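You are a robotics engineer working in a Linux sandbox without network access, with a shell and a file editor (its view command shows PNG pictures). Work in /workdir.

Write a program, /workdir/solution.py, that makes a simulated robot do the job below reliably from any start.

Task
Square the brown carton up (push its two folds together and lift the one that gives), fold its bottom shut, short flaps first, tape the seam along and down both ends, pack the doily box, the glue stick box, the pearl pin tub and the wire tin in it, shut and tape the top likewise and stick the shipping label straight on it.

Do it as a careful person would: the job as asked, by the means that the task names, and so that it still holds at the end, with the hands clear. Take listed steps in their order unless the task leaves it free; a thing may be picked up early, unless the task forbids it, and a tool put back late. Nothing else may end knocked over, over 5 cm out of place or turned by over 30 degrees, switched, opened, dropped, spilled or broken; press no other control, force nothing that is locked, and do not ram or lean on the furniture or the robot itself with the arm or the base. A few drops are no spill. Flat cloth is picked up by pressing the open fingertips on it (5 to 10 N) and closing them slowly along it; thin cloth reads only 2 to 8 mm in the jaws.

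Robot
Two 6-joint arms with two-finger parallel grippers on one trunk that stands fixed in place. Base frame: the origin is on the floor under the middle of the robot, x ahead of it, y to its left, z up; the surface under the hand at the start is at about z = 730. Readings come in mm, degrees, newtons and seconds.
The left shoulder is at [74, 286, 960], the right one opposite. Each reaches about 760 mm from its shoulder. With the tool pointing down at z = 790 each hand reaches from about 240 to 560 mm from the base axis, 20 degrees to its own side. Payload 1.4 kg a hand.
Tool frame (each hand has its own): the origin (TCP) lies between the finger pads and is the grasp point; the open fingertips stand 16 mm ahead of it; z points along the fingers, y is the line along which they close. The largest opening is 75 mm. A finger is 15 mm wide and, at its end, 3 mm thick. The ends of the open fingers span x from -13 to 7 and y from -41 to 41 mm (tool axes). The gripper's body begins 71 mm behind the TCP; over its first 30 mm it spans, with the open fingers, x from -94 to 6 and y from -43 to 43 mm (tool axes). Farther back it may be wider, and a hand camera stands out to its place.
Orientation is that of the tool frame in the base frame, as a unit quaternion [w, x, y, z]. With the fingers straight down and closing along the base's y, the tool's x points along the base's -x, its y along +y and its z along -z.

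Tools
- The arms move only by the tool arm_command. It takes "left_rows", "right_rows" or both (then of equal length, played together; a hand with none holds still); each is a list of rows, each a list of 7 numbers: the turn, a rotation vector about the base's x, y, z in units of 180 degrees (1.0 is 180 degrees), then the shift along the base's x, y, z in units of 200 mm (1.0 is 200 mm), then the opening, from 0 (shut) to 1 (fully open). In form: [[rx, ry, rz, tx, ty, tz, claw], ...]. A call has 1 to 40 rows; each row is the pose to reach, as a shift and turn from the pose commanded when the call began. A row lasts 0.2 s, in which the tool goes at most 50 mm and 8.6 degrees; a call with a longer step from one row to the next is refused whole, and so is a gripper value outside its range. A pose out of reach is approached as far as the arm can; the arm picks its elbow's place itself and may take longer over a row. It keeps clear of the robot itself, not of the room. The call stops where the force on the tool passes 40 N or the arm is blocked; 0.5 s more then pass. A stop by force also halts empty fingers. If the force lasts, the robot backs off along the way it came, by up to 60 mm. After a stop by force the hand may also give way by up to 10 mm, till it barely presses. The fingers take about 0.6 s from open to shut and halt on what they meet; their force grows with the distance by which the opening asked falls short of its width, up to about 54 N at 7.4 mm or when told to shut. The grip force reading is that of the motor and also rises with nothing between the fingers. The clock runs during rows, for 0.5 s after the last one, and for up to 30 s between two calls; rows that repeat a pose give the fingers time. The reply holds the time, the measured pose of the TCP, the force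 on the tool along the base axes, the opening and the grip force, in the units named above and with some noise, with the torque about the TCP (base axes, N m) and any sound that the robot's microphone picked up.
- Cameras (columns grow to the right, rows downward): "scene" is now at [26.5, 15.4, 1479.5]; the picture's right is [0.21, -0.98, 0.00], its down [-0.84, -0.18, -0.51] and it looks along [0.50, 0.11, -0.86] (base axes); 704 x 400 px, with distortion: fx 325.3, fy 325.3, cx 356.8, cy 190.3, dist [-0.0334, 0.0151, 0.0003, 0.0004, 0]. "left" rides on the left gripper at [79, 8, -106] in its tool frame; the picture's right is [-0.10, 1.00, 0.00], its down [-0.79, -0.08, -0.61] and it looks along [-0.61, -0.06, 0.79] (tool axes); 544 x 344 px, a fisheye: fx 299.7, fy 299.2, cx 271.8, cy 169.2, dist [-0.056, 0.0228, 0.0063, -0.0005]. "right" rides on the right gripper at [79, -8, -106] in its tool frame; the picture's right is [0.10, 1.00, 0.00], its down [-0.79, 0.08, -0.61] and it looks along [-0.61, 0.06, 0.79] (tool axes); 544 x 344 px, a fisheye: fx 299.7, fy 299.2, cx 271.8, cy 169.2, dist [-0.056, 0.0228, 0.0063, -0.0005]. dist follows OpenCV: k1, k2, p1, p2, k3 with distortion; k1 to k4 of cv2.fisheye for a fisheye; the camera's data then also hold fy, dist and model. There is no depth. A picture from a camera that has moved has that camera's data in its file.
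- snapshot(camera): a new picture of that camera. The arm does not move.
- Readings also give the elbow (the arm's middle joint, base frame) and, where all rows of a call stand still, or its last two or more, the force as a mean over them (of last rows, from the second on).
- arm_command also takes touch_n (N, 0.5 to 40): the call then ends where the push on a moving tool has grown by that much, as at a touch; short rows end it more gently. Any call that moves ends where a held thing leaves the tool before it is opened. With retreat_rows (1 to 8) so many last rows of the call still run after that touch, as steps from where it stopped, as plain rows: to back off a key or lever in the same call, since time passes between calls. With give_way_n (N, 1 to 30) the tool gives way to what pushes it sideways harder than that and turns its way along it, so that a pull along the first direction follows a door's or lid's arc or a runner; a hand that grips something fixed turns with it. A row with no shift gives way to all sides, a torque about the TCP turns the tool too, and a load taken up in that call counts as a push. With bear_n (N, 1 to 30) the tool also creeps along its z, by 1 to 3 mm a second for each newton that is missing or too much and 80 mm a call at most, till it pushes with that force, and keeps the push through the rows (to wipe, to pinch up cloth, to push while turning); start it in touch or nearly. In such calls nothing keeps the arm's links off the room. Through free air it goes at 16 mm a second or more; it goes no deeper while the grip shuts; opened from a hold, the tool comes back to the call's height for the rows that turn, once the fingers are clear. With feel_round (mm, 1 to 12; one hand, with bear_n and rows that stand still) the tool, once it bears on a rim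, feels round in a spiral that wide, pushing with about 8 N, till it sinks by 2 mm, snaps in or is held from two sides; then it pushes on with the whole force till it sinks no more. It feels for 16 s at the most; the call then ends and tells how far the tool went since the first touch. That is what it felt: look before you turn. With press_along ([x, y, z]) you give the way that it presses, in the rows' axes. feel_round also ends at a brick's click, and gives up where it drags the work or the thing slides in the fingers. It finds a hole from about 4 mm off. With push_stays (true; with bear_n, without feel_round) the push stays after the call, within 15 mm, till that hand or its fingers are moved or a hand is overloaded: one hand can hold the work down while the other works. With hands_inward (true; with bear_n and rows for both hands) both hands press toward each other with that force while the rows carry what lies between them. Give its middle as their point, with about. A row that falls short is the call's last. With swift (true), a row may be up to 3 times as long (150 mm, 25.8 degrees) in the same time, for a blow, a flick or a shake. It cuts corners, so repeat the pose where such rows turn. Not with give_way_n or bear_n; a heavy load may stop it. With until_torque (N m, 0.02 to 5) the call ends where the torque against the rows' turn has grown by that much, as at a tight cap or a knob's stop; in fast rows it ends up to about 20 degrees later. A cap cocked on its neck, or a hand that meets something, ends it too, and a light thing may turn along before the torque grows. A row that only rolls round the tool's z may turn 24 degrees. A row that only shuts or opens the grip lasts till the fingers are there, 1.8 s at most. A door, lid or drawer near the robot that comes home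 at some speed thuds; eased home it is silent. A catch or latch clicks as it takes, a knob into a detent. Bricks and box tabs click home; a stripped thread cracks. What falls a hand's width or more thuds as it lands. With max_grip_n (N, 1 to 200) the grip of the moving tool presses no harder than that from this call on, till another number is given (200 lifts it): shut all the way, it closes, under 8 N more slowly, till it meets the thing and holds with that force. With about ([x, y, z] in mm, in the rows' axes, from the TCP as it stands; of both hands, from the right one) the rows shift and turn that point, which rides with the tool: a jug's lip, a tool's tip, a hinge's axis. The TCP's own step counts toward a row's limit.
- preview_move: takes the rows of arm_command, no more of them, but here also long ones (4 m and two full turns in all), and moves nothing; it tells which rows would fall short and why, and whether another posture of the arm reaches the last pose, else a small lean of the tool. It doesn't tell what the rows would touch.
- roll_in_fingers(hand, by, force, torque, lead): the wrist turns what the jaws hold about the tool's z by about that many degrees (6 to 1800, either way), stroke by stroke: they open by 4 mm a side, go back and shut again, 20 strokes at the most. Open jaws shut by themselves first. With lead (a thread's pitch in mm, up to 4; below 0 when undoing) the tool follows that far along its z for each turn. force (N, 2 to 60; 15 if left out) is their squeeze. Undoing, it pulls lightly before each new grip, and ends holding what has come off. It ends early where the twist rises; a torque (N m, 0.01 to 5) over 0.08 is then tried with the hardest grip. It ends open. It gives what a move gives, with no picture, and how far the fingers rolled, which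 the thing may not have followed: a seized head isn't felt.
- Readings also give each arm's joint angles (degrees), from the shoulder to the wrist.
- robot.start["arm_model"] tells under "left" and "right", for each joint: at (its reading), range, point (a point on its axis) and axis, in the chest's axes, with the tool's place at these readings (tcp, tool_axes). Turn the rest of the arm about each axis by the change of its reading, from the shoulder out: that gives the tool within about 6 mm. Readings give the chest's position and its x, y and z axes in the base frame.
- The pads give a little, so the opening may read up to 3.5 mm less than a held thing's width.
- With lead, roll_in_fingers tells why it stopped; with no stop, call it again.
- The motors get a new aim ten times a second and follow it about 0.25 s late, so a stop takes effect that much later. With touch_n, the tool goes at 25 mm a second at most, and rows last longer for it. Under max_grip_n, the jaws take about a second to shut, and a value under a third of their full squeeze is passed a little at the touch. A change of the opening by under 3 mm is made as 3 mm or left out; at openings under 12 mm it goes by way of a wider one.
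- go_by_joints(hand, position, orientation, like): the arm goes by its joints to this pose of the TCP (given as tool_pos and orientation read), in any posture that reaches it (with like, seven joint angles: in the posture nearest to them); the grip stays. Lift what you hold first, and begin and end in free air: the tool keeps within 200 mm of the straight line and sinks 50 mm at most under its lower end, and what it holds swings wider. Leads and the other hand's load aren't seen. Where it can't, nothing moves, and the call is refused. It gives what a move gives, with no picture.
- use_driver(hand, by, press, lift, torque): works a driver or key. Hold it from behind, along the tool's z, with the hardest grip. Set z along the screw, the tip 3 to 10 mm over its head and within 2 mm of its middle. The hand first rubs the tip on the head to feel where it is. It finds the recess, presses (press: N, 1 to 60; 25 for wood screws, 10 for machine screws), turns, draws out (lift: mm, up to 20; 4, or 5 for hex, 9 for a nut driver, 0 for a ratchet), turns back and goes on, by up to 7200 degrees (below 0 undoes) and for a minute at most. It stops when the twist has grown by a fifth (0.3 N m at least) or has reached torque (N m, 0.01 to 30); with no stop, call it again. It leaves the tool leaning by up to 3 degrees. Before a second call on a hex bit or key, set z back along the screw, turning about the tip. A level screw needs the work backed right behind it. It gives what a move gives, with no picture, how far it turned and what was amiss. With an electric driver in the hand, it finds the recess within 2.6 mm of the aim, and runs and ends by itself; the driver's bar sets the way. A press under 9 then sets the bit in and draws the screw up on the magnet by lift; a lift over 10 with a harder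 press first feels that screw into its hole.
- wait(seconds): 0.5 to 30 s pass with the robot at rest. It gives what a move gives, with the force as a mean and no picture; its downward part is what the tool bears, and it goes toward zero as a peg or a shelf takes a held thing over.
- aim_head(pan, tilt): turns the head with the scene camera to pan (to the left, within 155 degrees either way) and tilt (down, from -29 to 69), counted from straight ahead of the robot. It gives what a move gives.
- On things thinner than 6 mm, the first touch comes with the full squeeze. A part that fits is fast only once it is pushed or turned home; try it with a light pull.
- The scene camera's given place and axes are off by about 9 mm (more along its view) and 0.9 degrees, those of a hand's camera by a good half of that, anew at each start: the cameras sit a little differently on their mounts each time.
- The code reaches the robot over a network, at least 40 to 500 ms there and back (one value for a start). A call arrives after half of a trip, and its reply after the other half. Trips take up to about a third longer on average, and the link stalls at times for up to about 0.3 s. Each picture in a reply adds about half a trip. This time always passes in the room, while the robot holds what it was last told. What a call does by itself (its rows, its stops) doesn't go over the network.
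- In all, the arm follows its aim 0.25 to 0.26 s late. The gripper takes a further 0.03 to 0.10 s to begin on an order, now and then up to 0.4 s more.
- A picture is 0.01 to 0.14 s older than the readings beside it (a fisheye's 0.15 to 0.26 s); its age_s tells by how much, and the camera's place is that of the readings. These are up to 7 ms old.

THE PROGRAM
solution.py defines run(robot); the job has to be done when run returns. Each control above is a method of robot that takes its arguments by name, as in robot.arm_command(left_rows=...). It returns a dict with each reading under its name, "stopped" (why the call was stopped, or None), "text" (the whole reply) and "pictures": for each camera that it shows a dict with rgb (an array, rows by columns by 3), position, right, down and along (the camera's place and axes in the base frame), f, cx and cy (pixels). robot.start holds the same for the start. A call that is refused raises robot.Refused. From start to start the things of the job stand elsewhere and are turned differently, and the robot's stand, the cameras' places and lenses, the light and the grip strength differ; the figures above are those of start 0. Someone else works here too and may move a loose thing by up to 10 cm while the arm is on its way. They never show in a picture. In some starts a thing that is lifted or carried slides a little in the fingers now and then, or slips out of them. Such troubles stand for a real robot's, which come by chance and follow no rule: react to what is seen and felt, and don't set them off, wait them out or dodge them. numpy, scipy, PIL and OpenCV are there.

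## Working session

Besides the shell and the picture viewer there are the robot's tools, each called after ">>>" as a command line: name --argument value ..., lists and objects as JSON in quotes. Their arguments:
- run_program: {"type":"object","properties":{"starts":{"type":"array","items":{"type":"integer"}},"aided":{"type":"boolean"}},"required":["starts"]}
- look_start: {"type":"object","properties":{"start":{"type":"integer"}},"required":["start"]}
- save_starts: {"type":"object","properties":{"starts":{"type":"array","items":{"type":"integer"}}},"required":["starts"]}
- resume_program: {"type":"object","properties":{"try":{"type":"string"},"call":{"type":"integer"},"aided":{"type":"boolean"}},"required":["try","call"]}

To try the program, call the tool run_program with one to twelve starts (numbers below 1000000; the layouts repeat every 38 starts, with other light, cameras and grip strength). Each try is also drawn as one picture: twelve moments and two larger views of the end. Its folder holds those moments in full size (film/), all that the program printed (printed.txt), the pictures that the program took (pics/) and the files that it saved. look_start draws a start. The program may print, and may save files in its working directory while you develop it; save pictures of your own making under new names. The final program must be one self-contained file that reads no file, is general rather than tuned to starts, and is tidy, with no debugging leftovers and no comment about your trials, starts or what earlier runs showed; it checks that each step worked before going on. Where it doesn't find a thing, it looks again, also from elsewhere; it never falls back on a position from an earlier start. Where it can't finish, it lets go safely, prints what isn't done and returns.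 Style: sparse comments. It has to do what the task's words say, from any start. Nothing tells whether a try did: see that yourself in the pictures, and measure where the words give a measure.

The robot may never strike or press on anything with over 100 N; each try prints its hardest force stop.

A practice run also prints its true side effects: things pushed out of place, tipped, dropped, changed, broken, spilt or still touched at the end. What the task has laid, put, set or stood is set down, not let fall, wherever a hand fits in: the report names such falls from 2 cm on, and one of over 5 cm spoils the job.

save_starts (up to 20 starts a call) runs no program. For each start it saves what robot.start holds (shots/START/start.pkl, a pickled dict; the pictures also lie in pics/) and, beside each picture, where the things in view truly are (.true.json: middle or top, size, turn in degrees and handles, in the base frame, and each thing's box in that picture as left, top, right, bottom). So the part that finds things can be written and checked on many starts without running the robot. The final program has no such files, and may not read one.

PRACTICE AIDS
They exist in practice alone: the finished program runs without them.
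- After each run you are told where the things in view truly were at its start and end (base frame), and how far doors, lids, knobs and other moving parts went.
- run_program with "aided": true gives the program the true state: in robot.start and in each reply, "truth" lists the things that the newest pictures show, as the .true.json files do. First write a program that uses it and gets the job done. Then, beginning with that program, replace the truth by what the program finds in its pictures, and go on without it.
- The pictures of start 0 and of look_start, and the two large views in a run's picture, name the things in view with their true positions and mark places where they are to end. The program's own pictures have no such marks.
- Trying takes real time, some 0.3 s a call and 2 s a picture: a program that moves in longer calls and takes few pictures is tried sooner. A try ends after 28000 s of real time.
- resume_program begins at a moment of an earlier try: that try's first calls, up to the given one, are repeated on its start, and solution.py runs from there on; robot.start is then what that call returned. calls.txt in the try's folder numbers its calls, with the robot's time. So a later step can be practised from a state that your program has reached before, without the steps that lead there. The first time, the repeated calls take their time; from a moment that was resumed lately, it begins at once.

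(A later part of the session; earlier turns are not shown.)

```bash
cd /workdir/dev; cat core.py room.py vision.py
```

```text
import math
import re
from contextlib import suppress
from functools import partial
from itertools import product
import numpy as np
import cv2
from scipy.spatial.transform import Rotation as Rot

TABLE = 730.0
X, Y, Z = np.eye(3)
HANDS = ('left', 'right')
STIFFNESS = np.array([270.0, 310, 270, 15.5, 12.2, 9.3])  # N m per radian
FLEX = np.array([0, 0.12, 0.05, 0.5, 0.75, 1.0])  # degrees per N m that the motors don't read
LEAST_BEND = 12.0  # of the elbow
WORKPLACE = np.array([380.0, -50, TABLE])


TRACE = []  # dev


def trace(*a):  # dev
    TRACE and TRACE[0](*a)  # dev


class Upset(Exception):
    """A step went otherwise than planned and may be tried again."""


class Short(Upset):
    """An arm didn't reach a pose."""


class Stuck(Exception):
    """The job can't go on."""


def vec(*a):
    return np.array(a, float)


def unit(v):
    return np.asarray(v, float) / np.linalg.norm(v)


def cross(a, b):
    return vec(a[1] * b[2] - a[2] * b[1], a[2] * b[0] - a[0] * b[2], a[0] * b[1] - a[1] * b[0])


def turn(axis, deg):
    return spin(unit(axis) * deg)


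def rotvec(R):
    return Rot.from_matrix(R).as_rotvec()


def angle(R):
    return math.degrees(np.linalg.norm(rotvec(R)))


def spin(degrees):
    return cv2.Rodrigues(np.radians(degrees))[0]


def heading(deg):
    return vec(math.cos(math.radians(deg)), math.sin(math.radians(deg)), 0)


def bearing(v):
    return math.degrees(math.atan2(v[1], v[0]))


def wrap(deg, period=360.0):
    return (deg + period / 2) % period - period / 2


def frame(z, y):
    """Tool axes with the fingers along z, closing as nearly as possible along y."""
    z = unit(z)
    y = unit(y - z * np.dot(y, z))
    return np.column_stack([cross(y, z), y, z])


def down(yaw=0.0, pitch=0.0, roll=0.0):
    """Fingers down, swung forward by pitch and to the left by roll, the whole turned by yaw."""
    return turn(Z, yaw) @ turn(Y, -pitch) @ turn(X, roll) @ np.diag([-1.0, 1.0, -1.0])


HOME = {'left': (vec(280, 410, 1000), down(0, 15)), 'right': (vec(270, -440, 1000), down(0, 15))}


class Kinematics:
    """Closed-form joint angles of one arm, with the lengths taken from the robot's arm model."""

    def __init__(self, model, chest):
        pt = np.array(model['point']) + chest
        ax = np.array(model['axis'])
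        tool = np.array(model['tool_axes'])
        self.sign = np.sign(ax[0][2])
        self.base = vec(pt[0][0], pt[0][1], pt[1][2])
        self.lead = np.linalg.norm((pt[1] - self.base)[:2])
        self.upper = np.linalg.norm(pt[3] - pt[1])
        self.fore = np.linalg.norm(pt[4] - pt[3])
        wrist = pt[6] + ax[6] * np.dot(pt[5] - pt[6], ax[6])
        self.link = np.linalg.norm(wrist - pt[4])
        self.wrist = tool @ (wrist - np.array(model['tcp']) - chest)
        used = [0, 1, 3, 4, 5, 6]
        self.range = np.array(model['range'])[used]
        self.zero = np.zeros(6)
        self.zero = np.array(model['at'])[used] - self.solve(np.array(model['tcp']) + chest, tool.T)[0]
        self.stretched = self.zero[2] + LEAST_BEND
        self.range[2, 0] = self.stretched - 5
        self.error = np.zeros(12)  # joint offsets, then shift and turn of the arm's base
        self.load = 0.0, np.zeros(3)  # weight in the hand, and its place in the tool's frame

    def solve(self, p, R):
        """Joint angles and the places of shoulder, elbow, wrist pitch and wrist yaw; None if out of reach."""
        w = p + R @ self.wrist
        e = unit((w - self.base) * [1, 1, 0])
        n = cross(Z, e)
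        z = R[:, 2]
        d = unit(z - n * np.dot(z, n))
        j4 = w - self.link * d
        s = self.base + self.lead * e
        r, h = np.dot(j4 - s, e), j4[2] - s[2]
        span = math.hypot(r, h)
        if not abs(self.upper - self.fore) + 1 < span < self.upper + self.fore:
            return None, None
        up = math.atan2(h, r) + math.acos((self.upper ** 2 + span ** 2 - self.fore ** 2) / (2 * self.upper * span))
        elbow = s + self.upper * (math.cos(up) * e + math.sin(up) * Z)
        fore = math.atan2(j4[2] - elbow[2], np.dot(j4 - elbow, e))
        dip = math.atan2(d[2], np.dot(d, e))
        a5 = cross(d, n)
        q = np.degrees([self.sign * math.atan2(e[1], e[0]), -up, up - fore, fore - dip,
                        -self.sign * math.asin(np.dot(z, n)),
                        -self.sign * math.atan2(np.dot(a5, R[:, 1]), np.dot(a5, R[:, 0]))])
        return wrap(q + self.zero), np.array([s, elbow, j4, w])

    def forward(self, q):
        """Tool pose at these joint angles, with each joint's axis and a point on it."""
        q = q - self.zero
        e = heading(self.sign * q[0])
        n = cross(Z, e)
        s = self.base + self.lead * e
        elbow = s + self.upper * turn(n, q[1]) @ e
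        j4 = elbow + self.fore * turn(n, q[1] + q[2]) @ e
        d = turn(n, q[1] + q[2] + q[3]) @ e
        w = j4 + self.link * d
        a5 = cross(d, n)
        z = turn(a5, -self.sign * q[4]) @ d
        x = turn(z, self.sign * q[5]) @ a5
        R = np.column_stack([x, cross(z, x), z])
        axes = np.array([self.sign * Z, n, n, n, -self.sign * a5, self.sign * z])
        return w - R @ self.wrist, R, axes, np.array([self.base, s, elbow, j4, w, w])

    def levers(self, q, at):
        """Motion of a point on the tool for each joint's turn (mm per radian)."""
        _, _, axes, points = self.forward(q)
        return np.cross(axes, at - points)

    def torque(self, q, weight, at):
        p, R = self.forward(q)[:2]
        return self.levers(q, p + R @ at) @ Z * -weight / 1000

    def droop(self, q):
        return FLEX * (self.torque(q, 8.0, vec(-25, 0, -95)) + self.torque(q, *self.load))

    def true(self, p, R, error=None):
        """Where the tool is when the motors read this pose."""
        error = self.error if error is None else error
        q = self.solve(p, R)[0]
        if q is not None:
            p, R = self.forward(q + self.droop(q) + error[:6])[:2]
        T = spin(error[9:])
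        return WORKPLACE + T @ (p - WORKPLACE) + error[6:9], T @ R

    def read(self, p, R):
        """What the motors have to be told for the tool to come to this pose."""
        T = spin(self.error[9:]).T
        p, R = WORKPLACE + T @ (p - WORKPLACE - self.error[6:9]), T @ R
        q = self.solve(p, R)[0]
        if q is None:
            return p, R
        q = q - self.error[:6]
        return self.forward(q - self.droop(q) - np.degrees(self.torque(q, *self.load) / STIFFNESS))[:2]

    def within(self, p, R):
        """The place, drawn back if it lies a little beyond the stretched arm."""
        out = unit((p - self.base) * [1, 1, 0])
        for back in range(20):
            q = self.solve(*self.read(p - out * back, R))[0]
            if q is not None and q[2] > self.stretched:
                return p - out * back
        return p

    def command(self, p, R):
        """What to tell the motors for a pose; the tool is turned as far as the wrist's stops need it."""
        p, R = self.read(self.within(p, R), R)
        for _ in range(8):
            q = self.solve(p, R)[0]
            if q is None:
                raise Short('out of reach')
            allowed = np.r_[q[:3], np.clip(q[3:], self.range[3:, 0] + 1.5, self.range[3:, 1] - 1.5)]
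            if np.abs(allowed - q).max() < 0.5:
                break
            R = self.forward(allowed)[1]
        return p, R

    def between(self, a, b, t):
        """A pose on the way from a to b; a wide turn takes the way of the joints, which keeps it off their stops."""
        p, R = blend(a, b, t)
        if angle(b[1] @ a[1].T) > 90:
            first, last = self.solve(*a[:2])[0], self.solve(*b[:2])[0]
            if first is not None and last is not None:
                R = self.forward(first + (last - first) * t)[1]
        return p, R

    def pressing(self, p, R, force, at=None):
        """The pose to command so that the soft joints push with this force while the tool is at (p, R)."""
        q = self.solve(p, R)[0]
        if q is None:
            return p, R
        torque = self.levers(q, p if at is None else at) @ force / 1000
        return self.forward(q + np.degrees(torque / STIFFNESS) + FLEX * torque)[:2]

    def margin(self, p, R):
        """Degrees left to the nearest joint stop (negative: not reachable)."""
        q = self.solve(*self.read(p, R))[0]
        if q is None:
            return -99.0
        return float(np.minimum(q - self.range[:, 0], self.range[:, 1] - q).min())


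class Camera:
    """A picture with its lens and its pose (columns of R: right, down, along)."""

    def __init__(self, pic, name=None):
        self.name = name
        self.rgb = np.asarray(pic['rgb'])
        self.p = np.array(pic['position'], float)
        self.R = Rot.from_matrix(np.column_stack([pic['right'], pic['down'], pic['along']])).as_matrix()
        self.given = self.p, self.R
        self.K = np.array([[pic['f'], 0, pic['cx']], [0, pic.get('fy', pic['f']), pic['cy']], [0, 0, 1.0]])
        self.dist = np.array(pic.get('dist', np.zeros(5)), float)
        self.fisheye = pic.get('model') == 'fisheye'

    def project(self, pts):
        pts = np.asarray(pts, float)
        c = (pts.reshape(-1, 3) - self.p) @ self.R
        k = self.dist
        if self.fisheye:
            r = np.hypot(c[:, 0], c[:, 1]) + 1e-9
            t = np.minimum(np.arctan2(r, c[:, 2]), 1.5)
            xy = c[:, :2] * (t * np.polyval([k[3], k[2], k[1], k[0], 1], t * t) / r)[:, None]
        else:
            x, y = (c[:, :2] / np.maximum(c[:, 2:], 1.0)).T
            s = x * x + y * y
            g = 1 + k[0] * s + k[1] * s * s + k[4] * s ** 3
            xy = np.column_stack([x * g + 2 * k[2] * x * y + k[3] * (s + 2 * x * x),
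                                  y * g + k[2] * (s + 2 * y * y) + 2 * k[3] * x * y])
        return (xy * self.K.diagonal()[:2] + self.K[:2, 2]).reshape(pts.shape[:-1] + (2,))

    def rays(self, px):
        px = np.asarray(px, float)
        if self.fisheye:
            xy = (px.reshape(-1, 2) - self.K[:2, 2]) / self.K.diagonal()[:2]
            r = np.linalg.norm(xy, axis=1) + 1e-9
            t = r.copy()
            for _ in range(12):
                t = r / np.polyval([*self.dist[3::-1], 1], t * t)
            d = np.column_stack([xy * (np.sin(t) / r)[:, None], np.cos(t)])
        else:
            xy = cv2.undistortPoints(px.reshape(-1, 1, 2), self.K, self.dist).reshape(-1, 2)
            d = np.column_stack([xy, np.ones(len(xy))])
            d /= np.linalg.norm(d, axis=1)[:, None]
        return (d @ self.R.T).reshape(px.shape[:-1] + (3,))

    def on_plane(self, px, z):
        d = self.rays(px)
        return self.p + d * ((z - self.p[2]) / d[..., 2])[..., None]


def blend(a, b, t):
    return a[0] + (b[0] - a[0]) * t, Rot.from_rotvec(rotvec(b[1] @ a[1].T) * t).as_matrix() @ a[1]


def nearest(path, p, R):
    """The pose on a path that is closest to the given one."""
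    poses = [blend(a, b, t) for a, b in zip(path, path[1:]) for t in np.linspace(0, 1, 21)]
    return min(poses, key=lambda q: np.sum((q[0] - p) ** 2) + angle(q[1] @ R.T) ** 2)


class Rig:
    """Both arms, driven by absolute poses (p, R) with the opening in mm."""

    def __init__(self, robot):
        self.robot = robot
        self.state = robot.start
        chest = np.array(robot.start['chest position'])
        self.kin = {h: Kinematics(robot.start['arm_model'][h], chest) for h in HANDS}
        self.order = {h: self.reading(h) for h in HANDS}
        self.aim = {h: self.pose(h) for h in HANDS}
        self.jaws = {h: 75.0 if self.opening(h) > 70 else self.opening(h) for h in HANDS}
        self.lens_error = {name: np.zeros(6) for name in ('scene', *HANDS)}
        self.heard = ''
        self.mount = {}
        for h in HANDS:
            cam, (p, R) = Camera(robot.start['pictures'][h], h), self.reading(h)
            self.mount[h] = R.T @ (cam.p - p), R.T @ cam.R

    def reading(self, h):
        w, x, y, z = self.state[h + '_orientation']
        return np.array(self.state[h + '_tool_pos']), Rot.from_quat([x, y, z, w]).as_matrix()

    def pose(self, h):
        return self.kin[h].true(*self.reading(h))

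    def opening(self, h):
        return self.state[h + '_opening']

    def force(self, h):
        return np.array(self.state.get(h + '_mean force', self.state[h + '_ft_force']))

    def snap(self, name):
        if name in HANDS:
            self.wait(0.5)
        cam = Camera(self.robot.snapshot(camera=name)['pictures'][name], name)
        cam.p, cam.R = self.viewpoint(cam, self.lens_error[name])
        return cam

    def viewpoint(self, cam, lens_error, arm_error=None):
        """Where a picture was truly taken from."""
        p, R = cam.given
        if cam.name in HANDS:
            at, turned = self.mount[cam.name]
            p, R = self.kin[cam.name].true(p - R @ turned.T @ at, R @ turned.T, arm_error)
            p, R = p + R @ at, R @ turned
        return p + R @ lens_error[:3], R @ spin(lens_error[3:])

    def wait(self, seconds):
        self.state = self.robot.wait(seconds=seconds)

    def play(self, tracks, carrying=False, **options):
        """tracks: hand -> one (p, R, opening) a row. Returns whether it ended at a touch that was asked for."""
        count = len(next(iter(tracks.values())))
        first = stops = 0
        while first < count:
            rows, orders = {}, {}
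            for h, track in tracks.items():
                p0, R0 = last = self.order[h]
                orders[h] = []
                for p, R, jaws in track[first:first + 40]:
                    goal = self.kin[h].command(p, R)
                    size = max(np.linalg.norm(goal[0] - last[0]) / 49.5, angle(goal[1] @ last[1].T) / 8.5)
                    last = blend(last, goal, 1 / size) if size > 1 else goal
                    orders[h].append((*last, jaws))
                rows[h + '_rows'] = [[*map(float, rotvec(R @ R0.T) / math.pi), *map(float, (p - p0) / 200),
                                      float(np.clip(jaws / 75, 0, 1))] for p, R, jaws in orders[h]]
            lead = {h: self.order[h][0] - self.reading(h)[0] for h in tracks}
            self.state = self.robot.arm_command(**rows, **options)
            self.heard += str(self.state.get('heard', ''))
            short = [text for key, text in self.state.items() if 'out of reach' in key]
            why = self.state['stopped'] or ' '.join(short)
            touched = 'as much as was asked' in why
            row = re.search(r'row (\d+)', why)
            played = min(int(row[1]), 40) if row else 40
            for h, track in tracks.items():
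                done = [(*self.aim[h], self.jaws[h])] + track[first:first + played]
                told = [self.order[h]] + orders[h][:played]
                self.aim[h], self.jaws[h], self.order[h] = done[-1][:2], done[-1][2], told[-1][:2]
                if self.state['stopped']:
                    self.aim[h], self.order[h] = nearest(done[-4:], *self.pose(h)), nearest(told[-4:], *self.reading(h))
< truncated lines 374-392 >
...ward = self.rows_to({h: track[:1] for h, track in rest.items()}, 20.0, 6.0)
                tracks = {h: onward[h] + rest[h][1:] for h in rest}
                first, count, stops = 0, len(next(iter(tracks.values()))), stops + 1
            else:
                raise (Short if short else Upset)(why)
        return False

    def rows_to(self, paths, step, spin):
        tracks = {h: [] for h in paths}
        last = {h: (*self.aim[h], self.jaws[h]) for h in paths}
        for points in zip(*paths.values()):
            goal = {h: (np.array(w[0], float), w[1], w[2] if len(w) > 2 else last[h][2]) for h, w in zip(paths, points)}
            n = 1
            for h in paths:
                halfway = self.kin[h].between(last[h], goal[h], 0.5)[1]
                turned = angle(halfway @ last[h][1].T) + angle(goal[h][1] @ halfway.T)
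                n = max(n, math.ceil(max(np.linalg.norm(goal[h][0] - last[h][0]) / step, turned / spin) - 1e-6))
            for h in paths:
                tracks[h] += [(*self.kin[h].between(last[h], goal[h], k / n), last[h][2] + (goal[h][2] - last[h][2]) * k / n)
                              for k in range(1, n + 1)]
            last = goal
        return tracks

    def follow(self, paths, step=30.0, spin=7.0, **options):
        """paths: hand -> waypoints (p, R[, opening]); the hands pass their waypoints together."""
        return self.play(self.rows_to(paths, step, spin), **options)

    def move(self, h, p=None, R=None, jaws=None, **options):
        goal = (self.aim[h][0] if p is None else p, self.aim[h][1] if R is None else R,
                self.jaws[h] if jaws is None else jaws)
        return self.follow({h: [goal]}, **options)

    def feel(self, h, path, force, near, step=5.0):
        """Follows a path till the tool touches. Friction can feign a touch, so one not near the end has to repeat itself."""
        for _ in range(4):
            was = self.pose(h)[0]
            touched = self.follow({h: path}, step=step, touch_n=force)
            at = self.pose(h)[0]
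            if not touched or at[2] - path[-1][0][2] < near or np.linalg.norm(at - was) < 2.5:
                break
            path = path[-1:]
        return touched

    def eased(self, h, p, R, margin=14):
        """The pose, with the fingers swung away from the shoulder as far as the joints need it."""
        kin = self.kin[h]
        out = unit((p - kin.base) * [1, 1, 0])
        for back in range(0, 200, 15):
            at = p - out * back
            best = max((turn(cross(out, Z), deg) @ R for deg in range(0, 46, 5)), key=lambda R: min(kin.margin(at, R), margin))
            if kin.margin(at, best) > 2:
                return at, best
        return p, R

    def rise(self, h, height, aside=(0, 0, 0), **options):
        """Straight up at first, then eased."""
        p, R = self.aim[h]
        return self.follow({h: [(p + Z * min(height, 30), R), self.eased(h, p + Z * height + aside, R)]}, **options)

    def home(self, *hands):
        """Brings the hands out of the way, and pins their commanded poses there, which stops have left uncertain."""
        away = [h for h in hands or HANDS if np.linalg.norm(self.aim[h][0] - HOME[h][0]) > 5]
        if away:
            self.follow({h: [self.eased(h, p + Z * max(0, 1000 - p[2]), R), HOME[h]] for h in away for p, R in [self.aim[h]]},
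                        step=45, spin=8)
        for h in away:
            p, R = self.order[h]
            with suppress(self.robot.Refused):
                self.state = self.robot.go_by_joints(hand=h, position=p.tolist(), like=self.state[h + '_joint angles'],
                                                     orientation=np.roll(Rot.from_matrix(R).as_quat(), 1).tolist())

    def shift(self, h, by, **options):
        return self.move(h, self.aim[h][0] + by, **options)

    def lag(self, h):
        """What to add to a goal so that the joints' friction leaves the tool on it."""
        return np.clip(self.aim[h][0] - self.pose(h)[0], -10, 10) * 0.7

    def settle(self, h, p, **options):
        """Makes up for what the joints' friction has left of the way to p."""
        miss = np.clip(p - self.pose(h)[0], -9, 9)
        if np.abs(miss).max() > 2:
            self.shift(h, miss * 0.9, **options)

    def grip(self, h, jaws, force=200):
        return self.play({h: [(*self.aim[h], jaws)] * 2}, max_grip_n=force)
from core import *

LENGTH, WIDTH, HEIGHT, FLAP, BOARD = 200.0, 140.0, 91.0, 70.5, 3.5
SHORT_HEIGHT, FLOOR = 84.0, 7.0
TALL, LOW = 161.5, 92.75  # the upper long hinges, with the lower flaps open and shut
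DOILIES, GLUE, TUB, TIN = 'doily box', 'glue stick box', 'pearl pin tub', 'wire tin'
GUN, UPTURNED_GUN, LABEL, POSTER = 'tape gun', 'upturned tape gun', 'shipping label', 'poster'
FLAT, CARTON, FOOT, WALLS = 'flat carton', 'carton', "carton's foot", "carton's walls"
SIZE = {DOILIES: (105, 54, 32), GLUE: (108, 40, 22), TUB: (52, 52, 35), TIN: (51, 51, 26)}
ROUND = (TUB, TIN)
FALLEN = {GUN: (UPTURNED_GUN,)}  # the other ways in which a thing may lie

# Upright prisms in each thing's own frame: middle x and y, turn, length, width, corner radius, height.
SHAPE = {name: [(0, 0, 0, l, w, w / 2 * (name in ROUND), h)] for name, (l, w, h) in SIZE.items()}
SHAPE[GUN] = [(-89, -17, 0, 128, 24, 0, 48), (36.5, 10, 0, 105, 105, 52, 58), (110, -33, -30, 96, 40, 10, 56)]
SHAPE[UPTURNED_GUN] = np.array(SHAPE[GUN]) * (1, -1, -1, 1, 1, 1, 1)
SHAPE[LABEL] = [(0, 26, 0, 120, 118, 0, 75), (0, 0, 0, 76, 114, 0, 76)]
SHAPE[FLAT] = [(70, 0, 0, 347, 232, 0, 10)]
SHAPE[FOOT] = [(0, 0, 0, 207, 147, 0, 90)]
SHAPE[CARTON] = [(0, 0, 0, 227, 167, 0, 172)]  # with room for its flaps to lean
SHAPE[WALLS] = [wall for side in (-1, 1) for out, height in ((2, LOW), (10, 160))
                for wall in ((side * (100 + out), 0, 0, 4, 160, 0, height), (0, side * (70 + out), 0, 220, 4, 0, height))]
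SHAPE[POSTER] = [(25 + 40 * k, 0, 0, 50, 420, 0, 70 + 70 * k) for k in range(4)]


def axes(yaw):
    return heading(yaw), heading(yaw + 90)


def tilted(a, b, deg):
    return a * math.cos(math.radians(deg)) + b * math.sin(math.radians(deg))


def prisms(name, c, yaw):
    out = np.array(SHAPE[name], float)
    out[:, :2] = c[:2] + out[:, :2] @ turn(Z, yaw)[:2, :2].T
    out[:, 2] += yaw
    return out


def gaps(points, blocks):
    """Distance of each point from the nearest prism."""
    x, y = (points[..., None, :2] - blocks[:, :2]).T
    cos, sin = (f(np.radians(blocks[:, 2])) for f in (np.cos, np.sin))
    a = np.abs(x.T * cos + y.T * sin) - blocks[:, 3] / 2 + blocks[:, 5]
    b = np.abs(y.T * cos - x.T * sin) - blocks[:, 4] / 2 + blocks[:, 5]
    aside = np.hypot(np.maximum(a, 0), np.maximum(b, 0)) + np.minimum(np.maximum(a, b), 0) - blocks[:, 5]
    return np.maximum(aside, points[..., 2:] - TABLE - blocks[:, 6]).min(-1)


def footprint(blocks, spacing=20):
    """Points on the table that cover the prisms."""
    out = []
    for x, y, yaw, length, width, radius, _ in blocks:
        a, b = np.meshgrid(*(np.linspace(-s / 2, s / 2, int(s / spacing) + 2) for s in (length, width)))
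        u, v = axes(yaw)
        pts = vec(x, y, TABLE) + a.reshape(-1, 1) * u + b.reshape(-1, 1) * v
        out.append(pts[gaps(pts, np.array([[x, y, yaw, length, width, radius, 1]])) < 4])
    return np.vstack(out)


def above(p, height):
    """A place on the way down to p, clear of the robot's own stand."""
    return np.maximum(p + Z * height, (245, -999, 0))


def hand_balls(jaws):
    """The hand as spheres (x, y, z, radius) in the tool's frame; the fingertips come first."""
    finger = ((5.5, 14.5, 1.5), (-6.5, 14.5, 1.5), (3, 0, 4), (-20, 0, 4), (0, -22, 7), (-38, -22, 7),
              (-4, -48, 11), (-45, -48, 11), (-84, -52, 11))
    balls = [(x, s * (jaws / 2 + r), z, r) for x, z, r in finger for s in (-1, 1)]
    balls += [(x, y, -71, 11) for x in (-84, -44, -4) for y in (-33, 0, 33)]
    balls += [(79, 0, -119, 17), (40, 0, -117, 8)] + [(-44, 0, z, 34) for z in (-120, -165, -210)]
    return np.array(balls, float)


def clearance(p, R, jaws, blocks):
    """Room between the hand and the prisms, the robot's own stand and (but for the fingertips) the table."""
    balls = hand_balls(jaws)
    at = p + balls[:, :3] @ R.T
    room = np.minimum(gaps(at, blocks), np.maximum(at[:, 0] - np.interp(at[:, 2], (765, 805), (156, 172)), at[:, 2] - 872))
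    room[8:] = np.minimum(room[8:], at[8:, 2] - TABLE)
    return float((room - balls[:, 3]).min())
from room import *


def carton(centre, R, skew=90.0, upper=(0, 0, 0, 0), lower=(0, 0, 0, 0)):
    """The panels as (middle, half sides). R: length, width, tube axis; flaps: left, right, near, far."""
    u, v, w = R.T
    side = tilted(u, v, skew)
    out = tilted(u, v, skew - 90)
    walls = ((-u * LENGTH / 2, -out, side, WIDTH, SHORT_HEIGHT), (u * LENGTH / 2, out, side, WIDTH, SHORT_HEIGHT),
             (-side * WIDTH / 2, -v, u, LENGTH, HEIGHT), (side * WIDTH / 2, v, u, LENGTH, HEIGHT))
    panels = []
    for k, (at, normal, along, length, height) in enumerate(walls):
        middle = centre + at + normal * BOARD / 2
        panels.append([middle, along * (length / 2 + 0.7), w * (height / 2 + 2.5), normal * BOARD / 2])
        for end, angles in ((w, upper), (-w, lower)):
            d = tilted(end, -normal, angles[k])
            panels.append([middle + end * height / 2 + d * (FLAP + 2.5) / 2, along * (length / 2 - 2.8),
                           d * (FLAP - 2.5) / 2, tilted(normal, end, angles[k]) * BOARD / 2])
    return np.array(panels)


def lying(c, yaw, skew):
    """The tube on its front wall, whose middle is at c."""
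    u, v = axes(yaw)
    return carton(c + Z * BOARD + tilted(u, Z, skew) * WIDTH / 2, np.column_stack([u, Z, -v]), skew)


def upright(c, yaw, skew, level, flaps):
    """The carton with its upper hinges at this level."""
    lower = [0 if level == TALL else 90] * 4
    return carton(c + Z * (level - HEIGHT / 2), turn(Z, yaw), skew, flaps, lower)


def tipped(c, yaw, skew):
    """The carton on a long wall, with its shut end away from the robot."""
    u, v = axes(yaw)
    return carton(c + Z * (WIDTH / 2 + BOARD), np.column_stack([u, Z, -v]), skew, lower=[90] * 4)


def corners(panels):
    signs = np.array([(1, a, b, c) for a in (-1, 1) for b in (-1, 1) for c in (-1, 1)])
    return (signs @ panels).reshape(-1, 3)


def chroma(rgb):
    level = np.log(np.asarray(rgb, np.float32) + 6)
    return np.stack([level[..., 0] - level[..., 1], level[..., 2] - level[..., 1]], -1)


def hits(solids, origin, rays):
    """Distance along each ray to each box (inf for a miss)."""
    inverse = np.linalg.inv(solids[:, 1:])
    o = np.einsum('kj,kji->ki', origin - solids[:, 0], inverse)
    d = np.einsum('nj,kji->nki', rays, inverse) + 1e-12
    a, b = (-1 - o) / d, (1 - o) / d
    enter, leave = np.minimum(a, b).max(2), np.maximum(a, b).min(2)
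    return np.where((enter < leave) & (enter > 0), enter, np.inf)


def outline(cam, solids, spacing):
    """Points on the outline of the boxes: their box, place on it, pixel and outward normal."""
    index, local, along = [], [], []
    for k, solid in enumerate(solids):
        for axis in range(3):
            count = int(2 * np.linalg.norm(solid[1 + axis]) / spacing)
            for a, b in ((-1, -1), (-1, 1), (1, -1), (1, 1)):
                for t in (np.arange(count) + 0.5) / max(count, 1) * 2 - 1:
                    index.append(k)
                    local.append([1, *np.roll([t, a, b], axis)])
                    along.append(unit(solid[1 + axis]))
    index, local = np.array(index), np.array(local)
    pts = np.einsum('ni,nij->nj', local, solids[index])
    px = cam.project(pts)
    tangent = cam.project(pts + np.array(along)) - px
    normal = tangent[:, ::-1] * [1, -1] / (np.linalg.norm(tangent, axis=1)[:, None] + 1e-9)
    size = vec(*cam.rgb.shape[1::-1])
    seen = ((pts - cam.p) @ cam.R[:, 2] > 30) & (px > 4).all(1) & (px < size - 5).all(1)
    index, local, px, normal = index[seen], local[seen], px[seen], normal[seen]
    if not len(px):
        return index, local, px, normal
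    free = {s: np.all([np.isinf(hits(solids, cam.p, cam.rays(px + normal * s * d))).all(1) for d in (0.05, 3)], 0) for s in (1, -1)}
    keep = free[1] ^ free[-1]
    return index[keep], local[keep], px[keep], (normal * np.where(free[1], 1, -1)[:, None])[keep]


def find_edges(cam, px, normal, reach):
    """How far along each normal the thing's colour gives way to the table's, and whether it does."""
    d = np.arange(-reach - 4, reach + 4.01, 0.5)
    at = (px[:, None] + normal[:, None] * d[:, None]).astype(np.float32)
    f = cv2.remap(cam.warmth, at[..., 0], at[..., 1], cv2.INTER_LINEAR, borderValue=0.5)
    total = np.cumsum(np.clip(f, -0.1, 1.1), 1)
    n = f.shape[1] - 16
    inside, outside = (total[:, 5:5 + n] - total[:, 0:n]) / 5, (total[:, 15:15 + n] - total[:, 10:10 + n]) / 5
    score = np.where((inside > 0.68) & (outside < 0.28), inside - outside + 1 - 0.3 * np.abs(d[8:-8]) / reach, 0)
    best = score.argmax(1)
    rows = np.arange(len(px))
    window = f[rows[:, None], best[:, None] + np.arange(1, 16)]
    hi, lo = inside[rows, best][:, None], outside[rows, best][:, None]
    share = np.clip((window - lo) / np.maximum(hi - lo, 0.1), 0, 1)
    return d[best + 8] + (share.sum(1) - 7.5) * 0.5, score[rows, best] > 0


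def fit(cams, model, x, prior, reaches=(24, 12, 6, 3, 3), spacing=8.0):
    """model(x) gives the boxes and each camera's pose; prior(x) further residuals. Returns x and the share of good edges."""
    x = np.array(x, float)

    def place(x):
        solids, poses = model(x)
        for cam, (p, R) in zip(cams, poses):
            cam.p, cam.R = p, R
        return solids

    for reach in reaches:
        solids, marks, count = place(x), [], 0
        for cam in cams:
            index, local, px, normal = outline(cam, solids, spacing)
            count += len(px)
            if len(px):
                d, ok = find_edges(cam, px, normal, reach)
                marks.append((cam, index[ok], local[ok], (px + normal * d[:, None])[ok], normal[ok]))

        def residual(x):
            solids = place(x)
            return np.concatenate([((cam.project(np.einsum('ni,nij->nj', local, solids[index])) - px) * normal).sum(1)
                                   for cam, index, local, px, normal in marks] + [prior(x)])

        r = residual(x)
        n = len(r) - len(prior(x))
        J = np.column_stack([(residual(x + 0.01 * e) - r) / 0.01 for e in np.eye(len(x))])
        step = np.zeros(len(x))
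        for scale in np.geomspace(reach, max(0.6, reach / 6), 6):
            w = np.ones(len(r))
            w[:n] = 0.25 / (1 + ((r + J @ step)[:n] / scale) ** 2) ** 2
            step = -np.linalg.solve(J.T @ (J * w[:, None]) + 1e-9 * np.eye(len(x)), J.T @ (r * w))
        x += step
    r = residual(x)[:n]
    fit.last = marks, r, np.linalg.inv(J.T @ (J * w[:, None]) + 1e-9 * np.eye(len(x)))
    return x, np.sum(np.abs(r) < 1.5) / max(count, 1)
```

```bash
cd /workdir/dev; cat shapes.py eyes.py
```

```text
from vision import *
from scipy.ndimage import binary_fill_holes, map_coordinates

CELL = 4.0
PALE = 0.3  # paper and walls are less brown than this
GRID = np.stack(np.meshgrid(np.arange(60, 960, CELL), np.arange(-720, 640, CELL), [TABLE], indexing='ij'), -1)[:, :, 0]


def block(x, y, length, width, low, high):
    edge = np.linspace(-0.5, 0.5, 5)
    ring = [(a, b) for a in edge for b in edge if max(abs(a), abs(b)) == 0.5]
    return np.array([(x + a * length, y + b * width, z) for a, b in ring for z in (low, high)])


def drum(x, y, radius, low, high):
    return np.array([vec(x, y, z) + heading(a) * radius for a in range(0, 360, 15) for z in (low, high)])


# The convex coloured parts of each thing, in its own frame.
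PARTS = {DOILIES: [('pink', block(0, 0, 105, 54, 0, 32))], GLUE: [('purple', block(0, 0, 108, 40, 0, 22))],
         TUB: [('teal', drum(0, 0, 26, 27, 35))], TIN: [('yellow', drum(0, 0, 25.5, 0, 26))],
         GUN: [('teal', drum(36.5, 10, 36.5, 55, 55)), ('teal', block(-90, -17, 127, 20, 11, 47))],
         UPTURNED_GUN: [('teal', np.minimum(drum(36.5, -10, 34, 54, 54), (99, -20, 99))), ('teal', block(-95, 17, 117, 19, 8, 42))],
         LABEL: [('white', block(0, 0, 76, 114, 75, 75))] * 2 + [('black', block(0, 26, 110, 108, 75, 75))],
         FLAT: [('card', block(70, 0, 347, 232, 0, 7))]}


def placed(name, x):
    T, at = turn(Z, x[2]).T, vec(x[0], x[1], TABLE)
    return [(colour, at + pts @ T) for colour, pts in PARTS[name]]


def climb(score, x, steps, finest):
    x, scale = np.array(x, float), 1.0
    best = score(x)
    while scale > finest:
        moved = False
        for step in np.diag(steps)[np.flatnonzero(steps)] * scale:
            for sign in (1, -1):
                while (value := score(x + sign * step)) > best + 1e-3:
                    x, best, moved = x + sign * step, value, True
        scale /= 1 if moved else 2
    return x


def table_tint(cams):
    """The colour of the bare table in one camera's pictures."""
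    tints = []
    for cam in cams:
        px = np.stack(np.meshgrid(*(np.arange(0, n, 3) for n in cam.rgb.shape[1::-1])), -1)
        tint = chroma(cv2.blur(cam.rgb, (3, 3)))[::3, ::3]
        good = (cam.rays(px)[..., 2] < -0.2) & (np.abs(cam.on_plane(px, TABLE)[..., :2] - (450, -50)) < (220, 400)).all(2)
        tints.append(tint[good & (cam.rgb[::3, ::3].mean(2) > 85) & (np.abs(tint).max(2) < 0.3)])
    tint = np.vstack(tints)
    warmth = tint[:, 0] - tint[:, 1]
    return np.median(tint[warmth < np.percentile(warmth, 10) + 0.08], 0)


def bluish(warmth, plain):
    """The plain pixels that are as cool as the table; the light's colour may drift across the picture."""
    terms = np.stack([np.ones(warmth.shape), *np.meshgrid(*(np.linspace(-1, 1, n) for n in warmth.shape[::-1]))], -1)
    mask = plain & (warmth < 0.12)
    for _ in range(4):
        some = mask[::4, ::4]
        known = terms[::4, ::4][some]
        drift = np.linalg.solve(known.T @ known + 5 * np.eye(3), known.T @ warmth[::4, ::4][some])
        mask = plain & (warmth < np.clip(terms @ drift + 0.075, 0.12, 0.26))
    return mask


def cells(points):
    """The map's row and column of each point."""
    index = np.rint((points[..., :2] - GRID[0, 0, :2]) / CELL).astype(int)
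    return tuple(np.moveaxis(np.clip(index, 0, np.array(GRID.shape[:2]) - 1), -1, 0))


def room_in(mask):
    """For each cell of a map, how far it lies inside the mask."""
    return cv2.distanceTransform(np.pad(mask, 1).astype(np.uint8), cv2.DIST_L2, 5)[1:-1, 1:-1] * CELL


class View:
    """The colours in a picture, counted from the table's, for laying outlines over them."""

    def __init__(self, cam, reference, backdrop=False):
        self.cam, self.backdrop = cam, backdrop
        self.tint = (chroma(cam.rgb) - reference).astype(np.float32)
        self.light = cam.rgb.mean(2, dtype=np.float32)
        soft = cv2.blur(self.tint, (3, 3))
        warmth, plain = soft[..., 0] - soft[..., 1], (np.linalg.norm(soft, axis=2) < 0.2) & (self.light > 70)
        cool = plain & (warmth < 0.12)
        self.level = float(np.median(self.light[cool])) if cool.sum() > 500 else 180.0
        self.table = (cool & (self.light > self.level / 2) | bluish(warmth, plain & (self.light > 0.72 * self.level))) & (self.light < 249)
        self.dark = (self.light < self.level * 0.55) & (np.linalg.norm(soft, axis=2) < 0.36)
        self.shares, self.sums = {}, {}
        cam.warmth = (self.tint[..., 0] - self.tint[..., 1]) / 0.78

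    def share(self, colour):
        """How much of each pixel has this colour; print on it counts with it."""
        if colour not in self.shares:
            if colour in ('white', 'black'):
                share = np.clip((self.light / self.level - 0.6) / 0.5, 0, 1) * (np.linalg.norm(self.tint, axis=2) < 0.4)
                share = 1 - share if colour == 'black' else share * ~(self.table & (self.light < 1.12 * self.level))
            else:
                value, floor = self.measure(colour)
                pale = PALE if colour == 'card' else 0.0
                peak, low = (f(cv2.blur(value, (2, 2)), np.ones((5, 5))) for f in (cv2.dilate, cv2.erode))
                low = np.minimum(low, pale)
                share = np.clip((value - low) / (np.maximum(peak, floor) - low) * 1.5 - 0.25, 0, 1) * (peak > pale * 1.2)
            if colour != 'black':
                solid = cv2.morphologyEx((share > 0.5).astype(np.uint8), cv2.MORPH_CLOSE, np.ones((3, 3)))
                solid = solid if colour == 'white' else binary_fill_holes(solid).astype(np.uint8)
                share = np.maximum(share, cv2.erode(solid, np.ones((3, 3))))
            self.shares[colour] = share.astype(np.float32)
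        return self.shares[colour]

    def measure(self, colour):
        """A value that is high on this colour, and the least that a clear patch of it has."""
        red, blue = self.tint[..., 0], self.tint[..., 1]
        lit = np.clip(self.light / 25 - 1, 0, 1)
        if colour == 'teal':
            glossy = np.minimum(-red - blue, 0.3) * (red < -0.03) * (self.light > 0.6 * self.level)
            return np.maximum(-red * lit, glossy), 0.3
        if colour == 'paper':
            return np.clip(0.62 - red + blue, 0, 0.3) * ~self.dark * (self.light > 0.8 * self.level), 0.3
        magenta = np.maximum(0.8 * red + 0.6 * blue, 0) * lit
        warm = np.maximum(0.5 * red - 0.87 * blue, 0) * lit
        weight = (magenta if colour in ('pink', 'purple') else warm) ** 4
        core = cv2.blur(self.tint * weight[..., None], (5, 5)) / (cv2.blur(weight, (5, 5)) + 1e-9)[..., None]
        if colour in ('pink', 'purple'):
            hue = np.degrees(np.arctan2(core[..., 1] + 0.1, core[..., 0] - 0.08))
            low, high = (-8, 33) if colour == 'pink' else (33, 80)
            return magenta * (low < hue) * (hue < high) * ~(self.dark & (colour == 'pink')), 0.2
        hue, strength = np.degrees(np.arctan2(core[..., 1], core[..., 0])), np.linalg.norm(core, axis=2)
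        yellow = (-95 < hue) & (hue < -68) & (strength > 0.5)
        if colour == 'yellow':
            return warm * yellow, 0.6
        brown = warm * (-85 < hue) * (hue < -38) * ~yellow * ~self.dark
        return (np.maximum(brown - 0.55, 0), 0.22) if colour == 'tape' else (np.minimum(brown, 0.5), 0.46)

    def inside(self, colour, pts):
        """Within the outline of a convex body: pixels of that colour, pixels that are surely not, and all."""
        if colour not in self.sums:
            share = self.share(colour)
            bare = cv2.dilate(self.table.astype(np.uint8), np.ones((5, 5))) > 0
            against = (1 - share) * np.where(bare | (colour in ('white', 'black')), 1, np.where(self.dark, 0.05, 0.3))
            telling = np.logical_not(self.backdrop) if colour == 'card' else 1
            self.sums[colour] = [np.cumsum(np.pad(a * telling, 1), 1) for a in (share, against)]
        hull = cv2.convexHull(self.cam.project(pts).astype(np.float32))[:, 0].astype(float)
        hull = np.vstack([hull, hull[:1]])
        along = np.r_[0, np.cumsum(np.linalg.norm(np.diff(hull, axis=0), axis=1))]
        at = np.union1d(along, np.linspace(0, along[-1], int(min(along[-1] / 1.5, 600)) + 2))
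        x, y = (np.interp(at, along, hull[:, k]) for k in (0, 1))
        dy, x, y = np.diff(y), (x[1:] + x[:-1]) / 2, (y[1:] + y[:-1]) / 2
        return vec(*(map_coordinates(a, [y + 1, x + 0.5], order=1, mode='nearest') @ dy for a in self.sums[colour]), x @ dy)

    def cover(self, parts):
        return sum(self.inside(colour, pts) for colour, pts in parts)

    def match(self, model, starts, steps, cost=lambda x: 0.0):
        """The x that puts the parts model(x) best on their colours."""
        def score(x):
            right, wrong, _ = self.cover(model(x))
            return right - wrong - cost(x)

        rough = [climb(score, x, steps, 0.4) for x in sorted(starts, key=score)[-6:]]
        return climb(score, max(rough, key=score), np.array(steps) / 4, 0.1)

    def blobs(self, colour, height, least=25):
        """The patches of a colour: their place at this height and their pixel count."""
        count, _, stats, middles = cv2.connectedComponentsWithStats((self.share(colour) > 0.5).astype(np.uint8))
        return [(self.cam.on_plane(middles[k], TABLE + height), stats[k, 4]) for k in range(1, count)
                if stats[k, 4] >= least and self.cam.rays(middles[k])[2] < -0.1]

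    def plan(self, picture, height=0.0):
        """The picture as a map of the plane at this height."""
        px = self.cam.project(GRID + Z * height).astype(np.float32)
        ahead = (GRID + Z * height - self.cam.p) @ self.cam.R[:, 2] > 30
        return cv2.remap(picture.astype(np.float32), px[..., 0], px[..., 1], cv2.INTER_LINEAR) * ahead

    def label_starts(self, allowed):
        """Where a white patch of the label's size has a dark rim on three sides and table around that, after how well it does."""
        bright, plain = np.clip((self.light / self.level - 0.65) / 0.3, 0, 1), np.linalg.norm(self.tint, axis=2) < 0.45
        maps = self.plan(bright * plain, 75), self.plan((1 - bright) * plain, 75), self.plan(self.table, 75)
        near = GRID[:65, :65] - GRID[32, 32] + Z * TABLE
        best, open_to = [], allowed(GRID)
        for yaw in range(-180, 0, 10):
            feeder, label = (gaps(near, part[None]) for part in prisms(LABEL, 0 * Z, yaw))
            parts = label < -2, (label > 4) & (feeder < -4), (feeder > 8) & (feeder < 36) & (label > 8)
            paper, rim, around = (cv2.filter2D(plan, -1, part / part.sum()) for plan, part in zip(maps, parts))
            fit = paper * rim * np.minimum(around / 0.2, 1) * open_to
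            best.append((fit.max(), *GRID.reshape(-1, 3)[fit.argmax(), :2], yaw))
        return max(best)[0], [max(best)[1:]]

    def worth(self, name, x):
        """From 0 to 1: how well the picture shows the thing at this place."""
        right, wrong, area = self.cover(placed(name, x))
        return (right + (area - right - wrong) / 4) / area

    def refine(self, name, starts):
        return self.match(lambda x: placed(name, x), starts, (6, 6, 0 if name in ROUND else 6))

    def locate(self, name, allowed):
        """The likeliest place (x, y, yaw) of a thing on the table, after its worth."""
        if name == LABEL:
            worth, starts = self.label_starts(allowed)
            return worth, self.refine(name, starts)
        colour, pts = PARTS[name][0]
        middle = pts.mean(0)
        turns = (0,) if name in ROUND else range(0, 360, 8) if name in (GUN, UPTURNED_GUN) else range(-160, 0, 45)
        found = [(0.0, np.zeros(3))]
        for at, count in self.blobs(colour, middle[2]):
            starts = [vec(*(at - turn(Z, yaw) @ middle)[:2], yaw) for yaw in turns]
            if allowed(at) and 0.25 < count / self.inside(*placed(name, starts[0])[0])[2] < 1.9:
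                x = self.refine(name, starts)
                explained = min(1, self.inside(*placed(name, x)[0])[0] / count * 1.15)
                found.append((self.worth(name, x) * explained ** 2, x))
        worth, x = max(found, key=lambda f: f[0])
        if name == FLAT and wrap(x[2]) > 0:
            x = x + vec(*(heading(x[2]) * WIDTH)[:2], 180)
        return worth, vec(*x[:2], wrap(x[2]))
from shapes import *

AHEAD = (0, 60)
HIDDEN = 190  # up to this x the robot's own plate hides the table from the head
ARM_SPREAD = vec(1.2, 0.6, 1, 3, 2, 2, 9, 9, 4, 0.5, 0.5, 1)
LENS_SPREAD = {'scene': vec(9, 9, 12, 0.9, 0.9, 0.9), 'left': vec(5, 5, 6, 0.5, 0.5, 0.5), 'right': vec(5, 5, 6, 0.5, 0.5, 0.5)}
POSTURES = {
    'left': ((350, 140, 890, 20, -25, -40), (260, -90, 870, 10, 10, -45), (250, -90, 950, -5, 5, -20),
             (300, 90, 850, -60, 30, 0), (370, -120, 850, -80, 50, -10), (380, 140, 870, -80, 25, -15),
             (410, 30, 870, -85, -20, 40), (380, 20, 860, -65, 55, 30)),
    'right': ((360, -110, 850, 35, 55, 25), (330, -210, 880, 30, 10, 25), (260, 150, 920, -45, 35, 45),
              (280, 20, 920, -20, -15, 40), (250, -30, 970, -40, -15, 5), (285, -230, 940, -45, 15, 45),
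              (400, -50, 860, -30, 50, 0), (330, -240, 940, 40, 0, -45))}
LEAST_WORTH = {GUN: 0.5, UPTURNED_GUN: 0.38, DOILIES: 0.42, GLUE: 0.42, TUB: 0.52, TIN: 0.55, LABEL: 0.75}
OPEN, SPRUNG, SHUT = (0, 0, 0, 0), (90, 90, 50, 50), (90, 90, 90, 90)


def place(x):
    return vec(x[0], x[1], TABLE), float(x[2])


def apart(a, b, period=360):
    """Between two places: the distance and the turn."""
    return vec(np.linalg.norm((a[0] - b[0])[:2]), abs(wrap(a[1] - b[1], period)))


class Eyes:
    def __init__(self, rig):
        self.rig = rig
        self.head = None
        self.tints = {}
        self.places, self.lies, self.doubted = {}, {}, {}
        self.bare = self.extent = np.ones(GRID.shape[:2], bool)
        self.backdrop = False  # where the head's usual picture is brown without the carton

    def view(self, name):
        cam = self.rig.snap(name)
        if name not in self.tints:
            self.tints[name] = table_tint([cam])
        return View(cam, self.tints[name], self.backdrop if name == 'scene' and self.head == AHEAD else False)

    def look(self, way=AHEAD):
        if way != self.head:
            self.head = way
            self.rig.state = self.rig.robot.aim_head(pan=float(way[0]), tilt=float(way[1]))
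        return self.view('scene')

    def on_table(self, points):
        beyond = cv2.distanceTransform((~self.extent).astype(np.uint8), cv2.DIST_L2, 5) * CELL
        near = beyond[cells(np.maximum(points, (HIDDEN, -999, 0)))] < 25
        return near & (np.abs(points[..., :2] - (520, -40)) < (430, 680)).all(-1)

    def blocks(self, *but):
        return np.vstack([prisms(self.lies.get(name, name), *at) for name, at in self.places.items() if name not in but])

    def map_table(self, view):
        """Finds where the table is bare and how far it extends."""
        bare = (view.plan(view.table) > 0.5) & (GRID[..., 0] > HIDDEN)
        bare = cv2.morphologyEx(bare.astype(np.uint8), cv2.MORPH_OPEN, np.ones((3, 3)))
        _, patch = cv2.connectedComponents(bare)
        middle = np.bincount(patch[(np.abs(GRID[..., :2] - (450, -50)) < (170, 350)).all(2) & (bare > 0)])
        self.bare = np.isin(patch, np.flatnonzero(middle > 150))
        hull = cv2.convexHull(cv2.findNonZero(self.bare.astype(np.uint8)))
        self.extent = cv2.fillConvexPoly(np.zeros_like(bare), hull, 1) > 0
        glare = self.extent & (view.plan(view.light >= 245) > 0.5)
        self.bare = cv2.morphologyEx((self.bare | glare).astype(np.uint8), cv2.MORPH_CLOSE, np.ones((3, 3))) > 0

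    def find_poster(self, view):
        """The largest pale patch on the table; its long near edge is the poster's foot."""
        brown = cv2.dilate((view.share('card') > 0.3).astype(np.uint8), np.ones((3, 3)))
        own = cv2.convexHull(view.cam.project(footprint(prisms(FLAT, *self.places[FLAT]) + (0, 0, 0, 50, 50, 0, 0))).astype(np.int32))
        self.backdrop = cv2.fillConvexPoly(brown, own, 0) > 0
        pale = view.plan((view.light > 0.8 * view.level) & ~view.table & (np.linalg.norm(view.tint, axis=2) < 0.36)) > 0.5
        pale = cv2.morphologyEx((pale & (room_in(self.extent) > 8)).astype(np.uint8), cv2.MORPH_OPEN, np.ones((3, 3)))
        count, patch, stats, _ = cv2.connectedComponentsWithStats(pale)
        if count > 1 and stats[1:, 4].max() * CELL ** 2 > 15000:
            pts = GRID[patch == 1 + stats[1:, 4].argmax()]
            depth = {yaw: pts @ heading(yaw) - np.percentile(pts @ heading(yaw), 1) for yaw in range(-55, 56)}
            yaw = max(depth, key=lambda yaw: np.sum(np.abs(depth[yaw]) < 8))
            u, v = axes(yaw)
            foot = pts[np.abs(depth[yaw] - 6) < 10]
            self.places[POSTER] = u * (foot @ u).min() + v * ((foot @ v).min() + (foot @ v).max()) / 2 + Z * TABLE, yaw

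    def note(self, view, name):
        """Looks for a thing in a picture and keeps its place and the way it lies."""
        def allowed(points):
            if name == TUB and GUN in self.places:  # the gun's hub looks like the tub's lid
                return self.on_table(points) & (gaps(points, prisms(self.lies[GUN], *self.places[GUN])) > -10)
            if name == LABEL:  # and white between the black fingers like the label
                hands = view.cam.on_plane(view.cam.project([p for p, _ in self.rig.aim.values()]), TABLE + 75)
                clear = np.linalg.norm(points[..., None, :2] - hands[:, :2], axis=-1).min(-1) > 110
                return self.on_table(points) & clear & (points[..., 0] > HIDDEN + 40)
            return self.on_table(points)

        best = 0.0
        for lie in (name, *FALLEN.get(name, ())):
            worth, x = view.locate(lie, allowed)
            if best < 0.25 and worth - LEAST_WORTH.get(lie, 0.62) > best:
                best, self.places[name], self.lies[name] = worth - LEAST_WORTH.get(lie, 0.62), place(x), lie
        return best > 0

    def survey(self, names):
        view = self.look()
        self.map_table(view)
        for name in names:
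            if name == POSTER:
                self.find_poster(view)
            elif not self.note(view, name):
                self.find(name)

    def find(self, name):
        """With the head first, then with the hands' cameras from above."""
        for way in (AHEAD, (30, 55), (-30, 55)):
            if self.note(self.look(way), name):
                return self.places[name]
        for h, side in (('left', 1), ('right', -1))[::1 if name in (DOILIES, GLUE, LABEL) else -1]:
            for x, y, yaw, pitch in ((230, 330, 0, -12), (330, 230, 90, 0), (260, 60, -10, -8), (400, 200, 0, 0)):
                self.rig.follow({h: [(*self.rig.eased(h, vec(x, y * side, 985), down(yaw * side, pitch), 4), 75)]}, step=45)
                if found := self.note(self.view(h), name):
                    break
            self.rig.home(h)
            if found:
                return self.places[name]
        raise Stuck(f"the {name} can't be found")

    def confirm(self, h, name, trust=0.6):
        """Checks with a hand's camera that a thing is still at its place, and corrects that a little."""
        view = self.view(h)
        c, yaw = self.places[name]
        x = view.refine(self.lies[name], [vec(*c[:2], yaw)])
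        right, wrong, area = view.cover(placed(self.lies[name], x)[:2 if name == LABEL else None])
        shift, turned = apart(place(x), (c, yaw))
        if right < 0.12 * area or wrong > (0.3 if self.lies[name] == name else 0.6) * right or shift > 16 or turned > 10:
            before, self.doubted[name] = self.doubted.get(name), (c, yaw)
            if before and max(apart(before, (c, yaw), 180)) < 6:  # the head has since seen it there again
                return c, yaw
            raise Upset(f'the {name} has moved')
        self.places[name] = place(vec(*c[:2], yaw) * (1 - trust) + x * trust)
        return self.places[name]

    def calibrate(self):
        """Pictures of the flat carton from many postures tell where the hands and cameras truly are."""
        rig = self.rig
        c, yaw = self.find(FLAT)
        cams = [self.look(way).cam for way in ((-25, 55), (20, 66), AHEAD)]
        shift = np.clip(c + 70 * heading(yaw) - (380, -80, TABLE), (-5, -70, 0), (50, 60, 0))
        for h in HANDS:
            own = []
            for posture in POSTURES[h]:
                with suppress(Short):
                    rig.move(h, *rig.eased(h, posture[:3] + shift, down(*posture[3:]), 4), 75, step=45, spin=8)
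                own.append(rig.snap(h))
            rig.home(h)
            self.tints[h] = table_tint(own)
            cams += [View(cam, self.tints[h]).cam for cam in own]
        if max(apart(self.find(FLAT), (c, yaw))) > 4:
            raise Upset('the carton has moved')
        self.solve(cams, c, yaw)

    def solve(self, cams, c, yaw):
        rig = self.rig
        names = ('scene', *HANDS)
        spread = np.concatenate([vec(30, 30, 10), *(LENS_SPREAD[n] for n in names), ARM_SPREAD, ARM_SPREAD])

        def split(x):
            return dict(zip(names, x[3:21].reshape(3, 6))), dict(zip(HANDS, x[21:].reshape(2, 12)))

        def model(x):
            lens, arm = split(x)
            return (lying(c + vec(*x[:2], 0), yaw + x[2], 2.1),
                    [rig.viewpoint(cam, lens[cam.name], arm.get(cam.name)) for cam in cams])

        x, share = fit(cams, model, np.zeros(45), lambda x: x / spread, (80, 55, 35, 20, 12, 6, 3, 3))
        if share < 0.25:
            raise Upset("the pictures of the carton don't agree")
        rig.lens_error, arm = split(x)
        for h in HANDS:
            rig.kin[h].error = arm[h]
            rig.aim[h] = rig.kin[h].true(*rig.order[h])
        return x, share

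    def carton(self, shape, guesses, loose=(), view=None):
        """Fits shape(c, yaw, skew, further values) to the head's picture.

        guesses: (c, yaw, skew) to begin from; loose: the further values as they are expected.
        Returns c, yaw, skew, these values and how well the outline agrees (0 to 1).
        """
        view = view or self.look()

        def model(x):
            return [('card', corners(shape(*place(x), x[3], *([x[4:]] if len(loose) else []))))]

        def cost(x):
            return np.sum((x[4:] - loose) ** 2) / 60 + 50 * max(0, 2 - x[3])

        starts = [vec(*c[:2], yaw, skew, *loose) for c, yaw, skew in guesses]
        x = view.match(model, starts, (8, 8, 5, 6) + (0,) * len(loose), cost)
        if len(loose):
            x = view.match(model, [x], (2, 2, 1, 2) + (8,) * len(loose), cost)
        pts = model(x)[0][1]
        right, wrong, area = view.inside('card', pts)
        middle = pts.mean(0)
        spill = view.inside('card', middle + (pts - middle) * 1.15)[0] - right
        there = right > 0.25 * area and self.on_table(middle)
        return *place(x), x[3], x[4:], 1 - (wrong + spill) / (0.2 * area) if there else 0.0

    def expect(self, shape, c, yaw, skew, slack=12):
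        """Checks, with the hands already near, that the carton is still at its place."""
        view = self.look()
        x = view.match(lambda x: [('card', corners(shape(*place(x), skew)))], [vec(*c[:2], yaw)], (6, 6, 3),
                       lambda x: 2 * np.hypot(*(x[:2] - c[:2])) + 2 * abs(x[2] - yaw))
        if (apart(place(x), (c, yaw)) > vec(slack, slack / 1.5)).any():
            raise Upset('the carton has moved')
        return x
```

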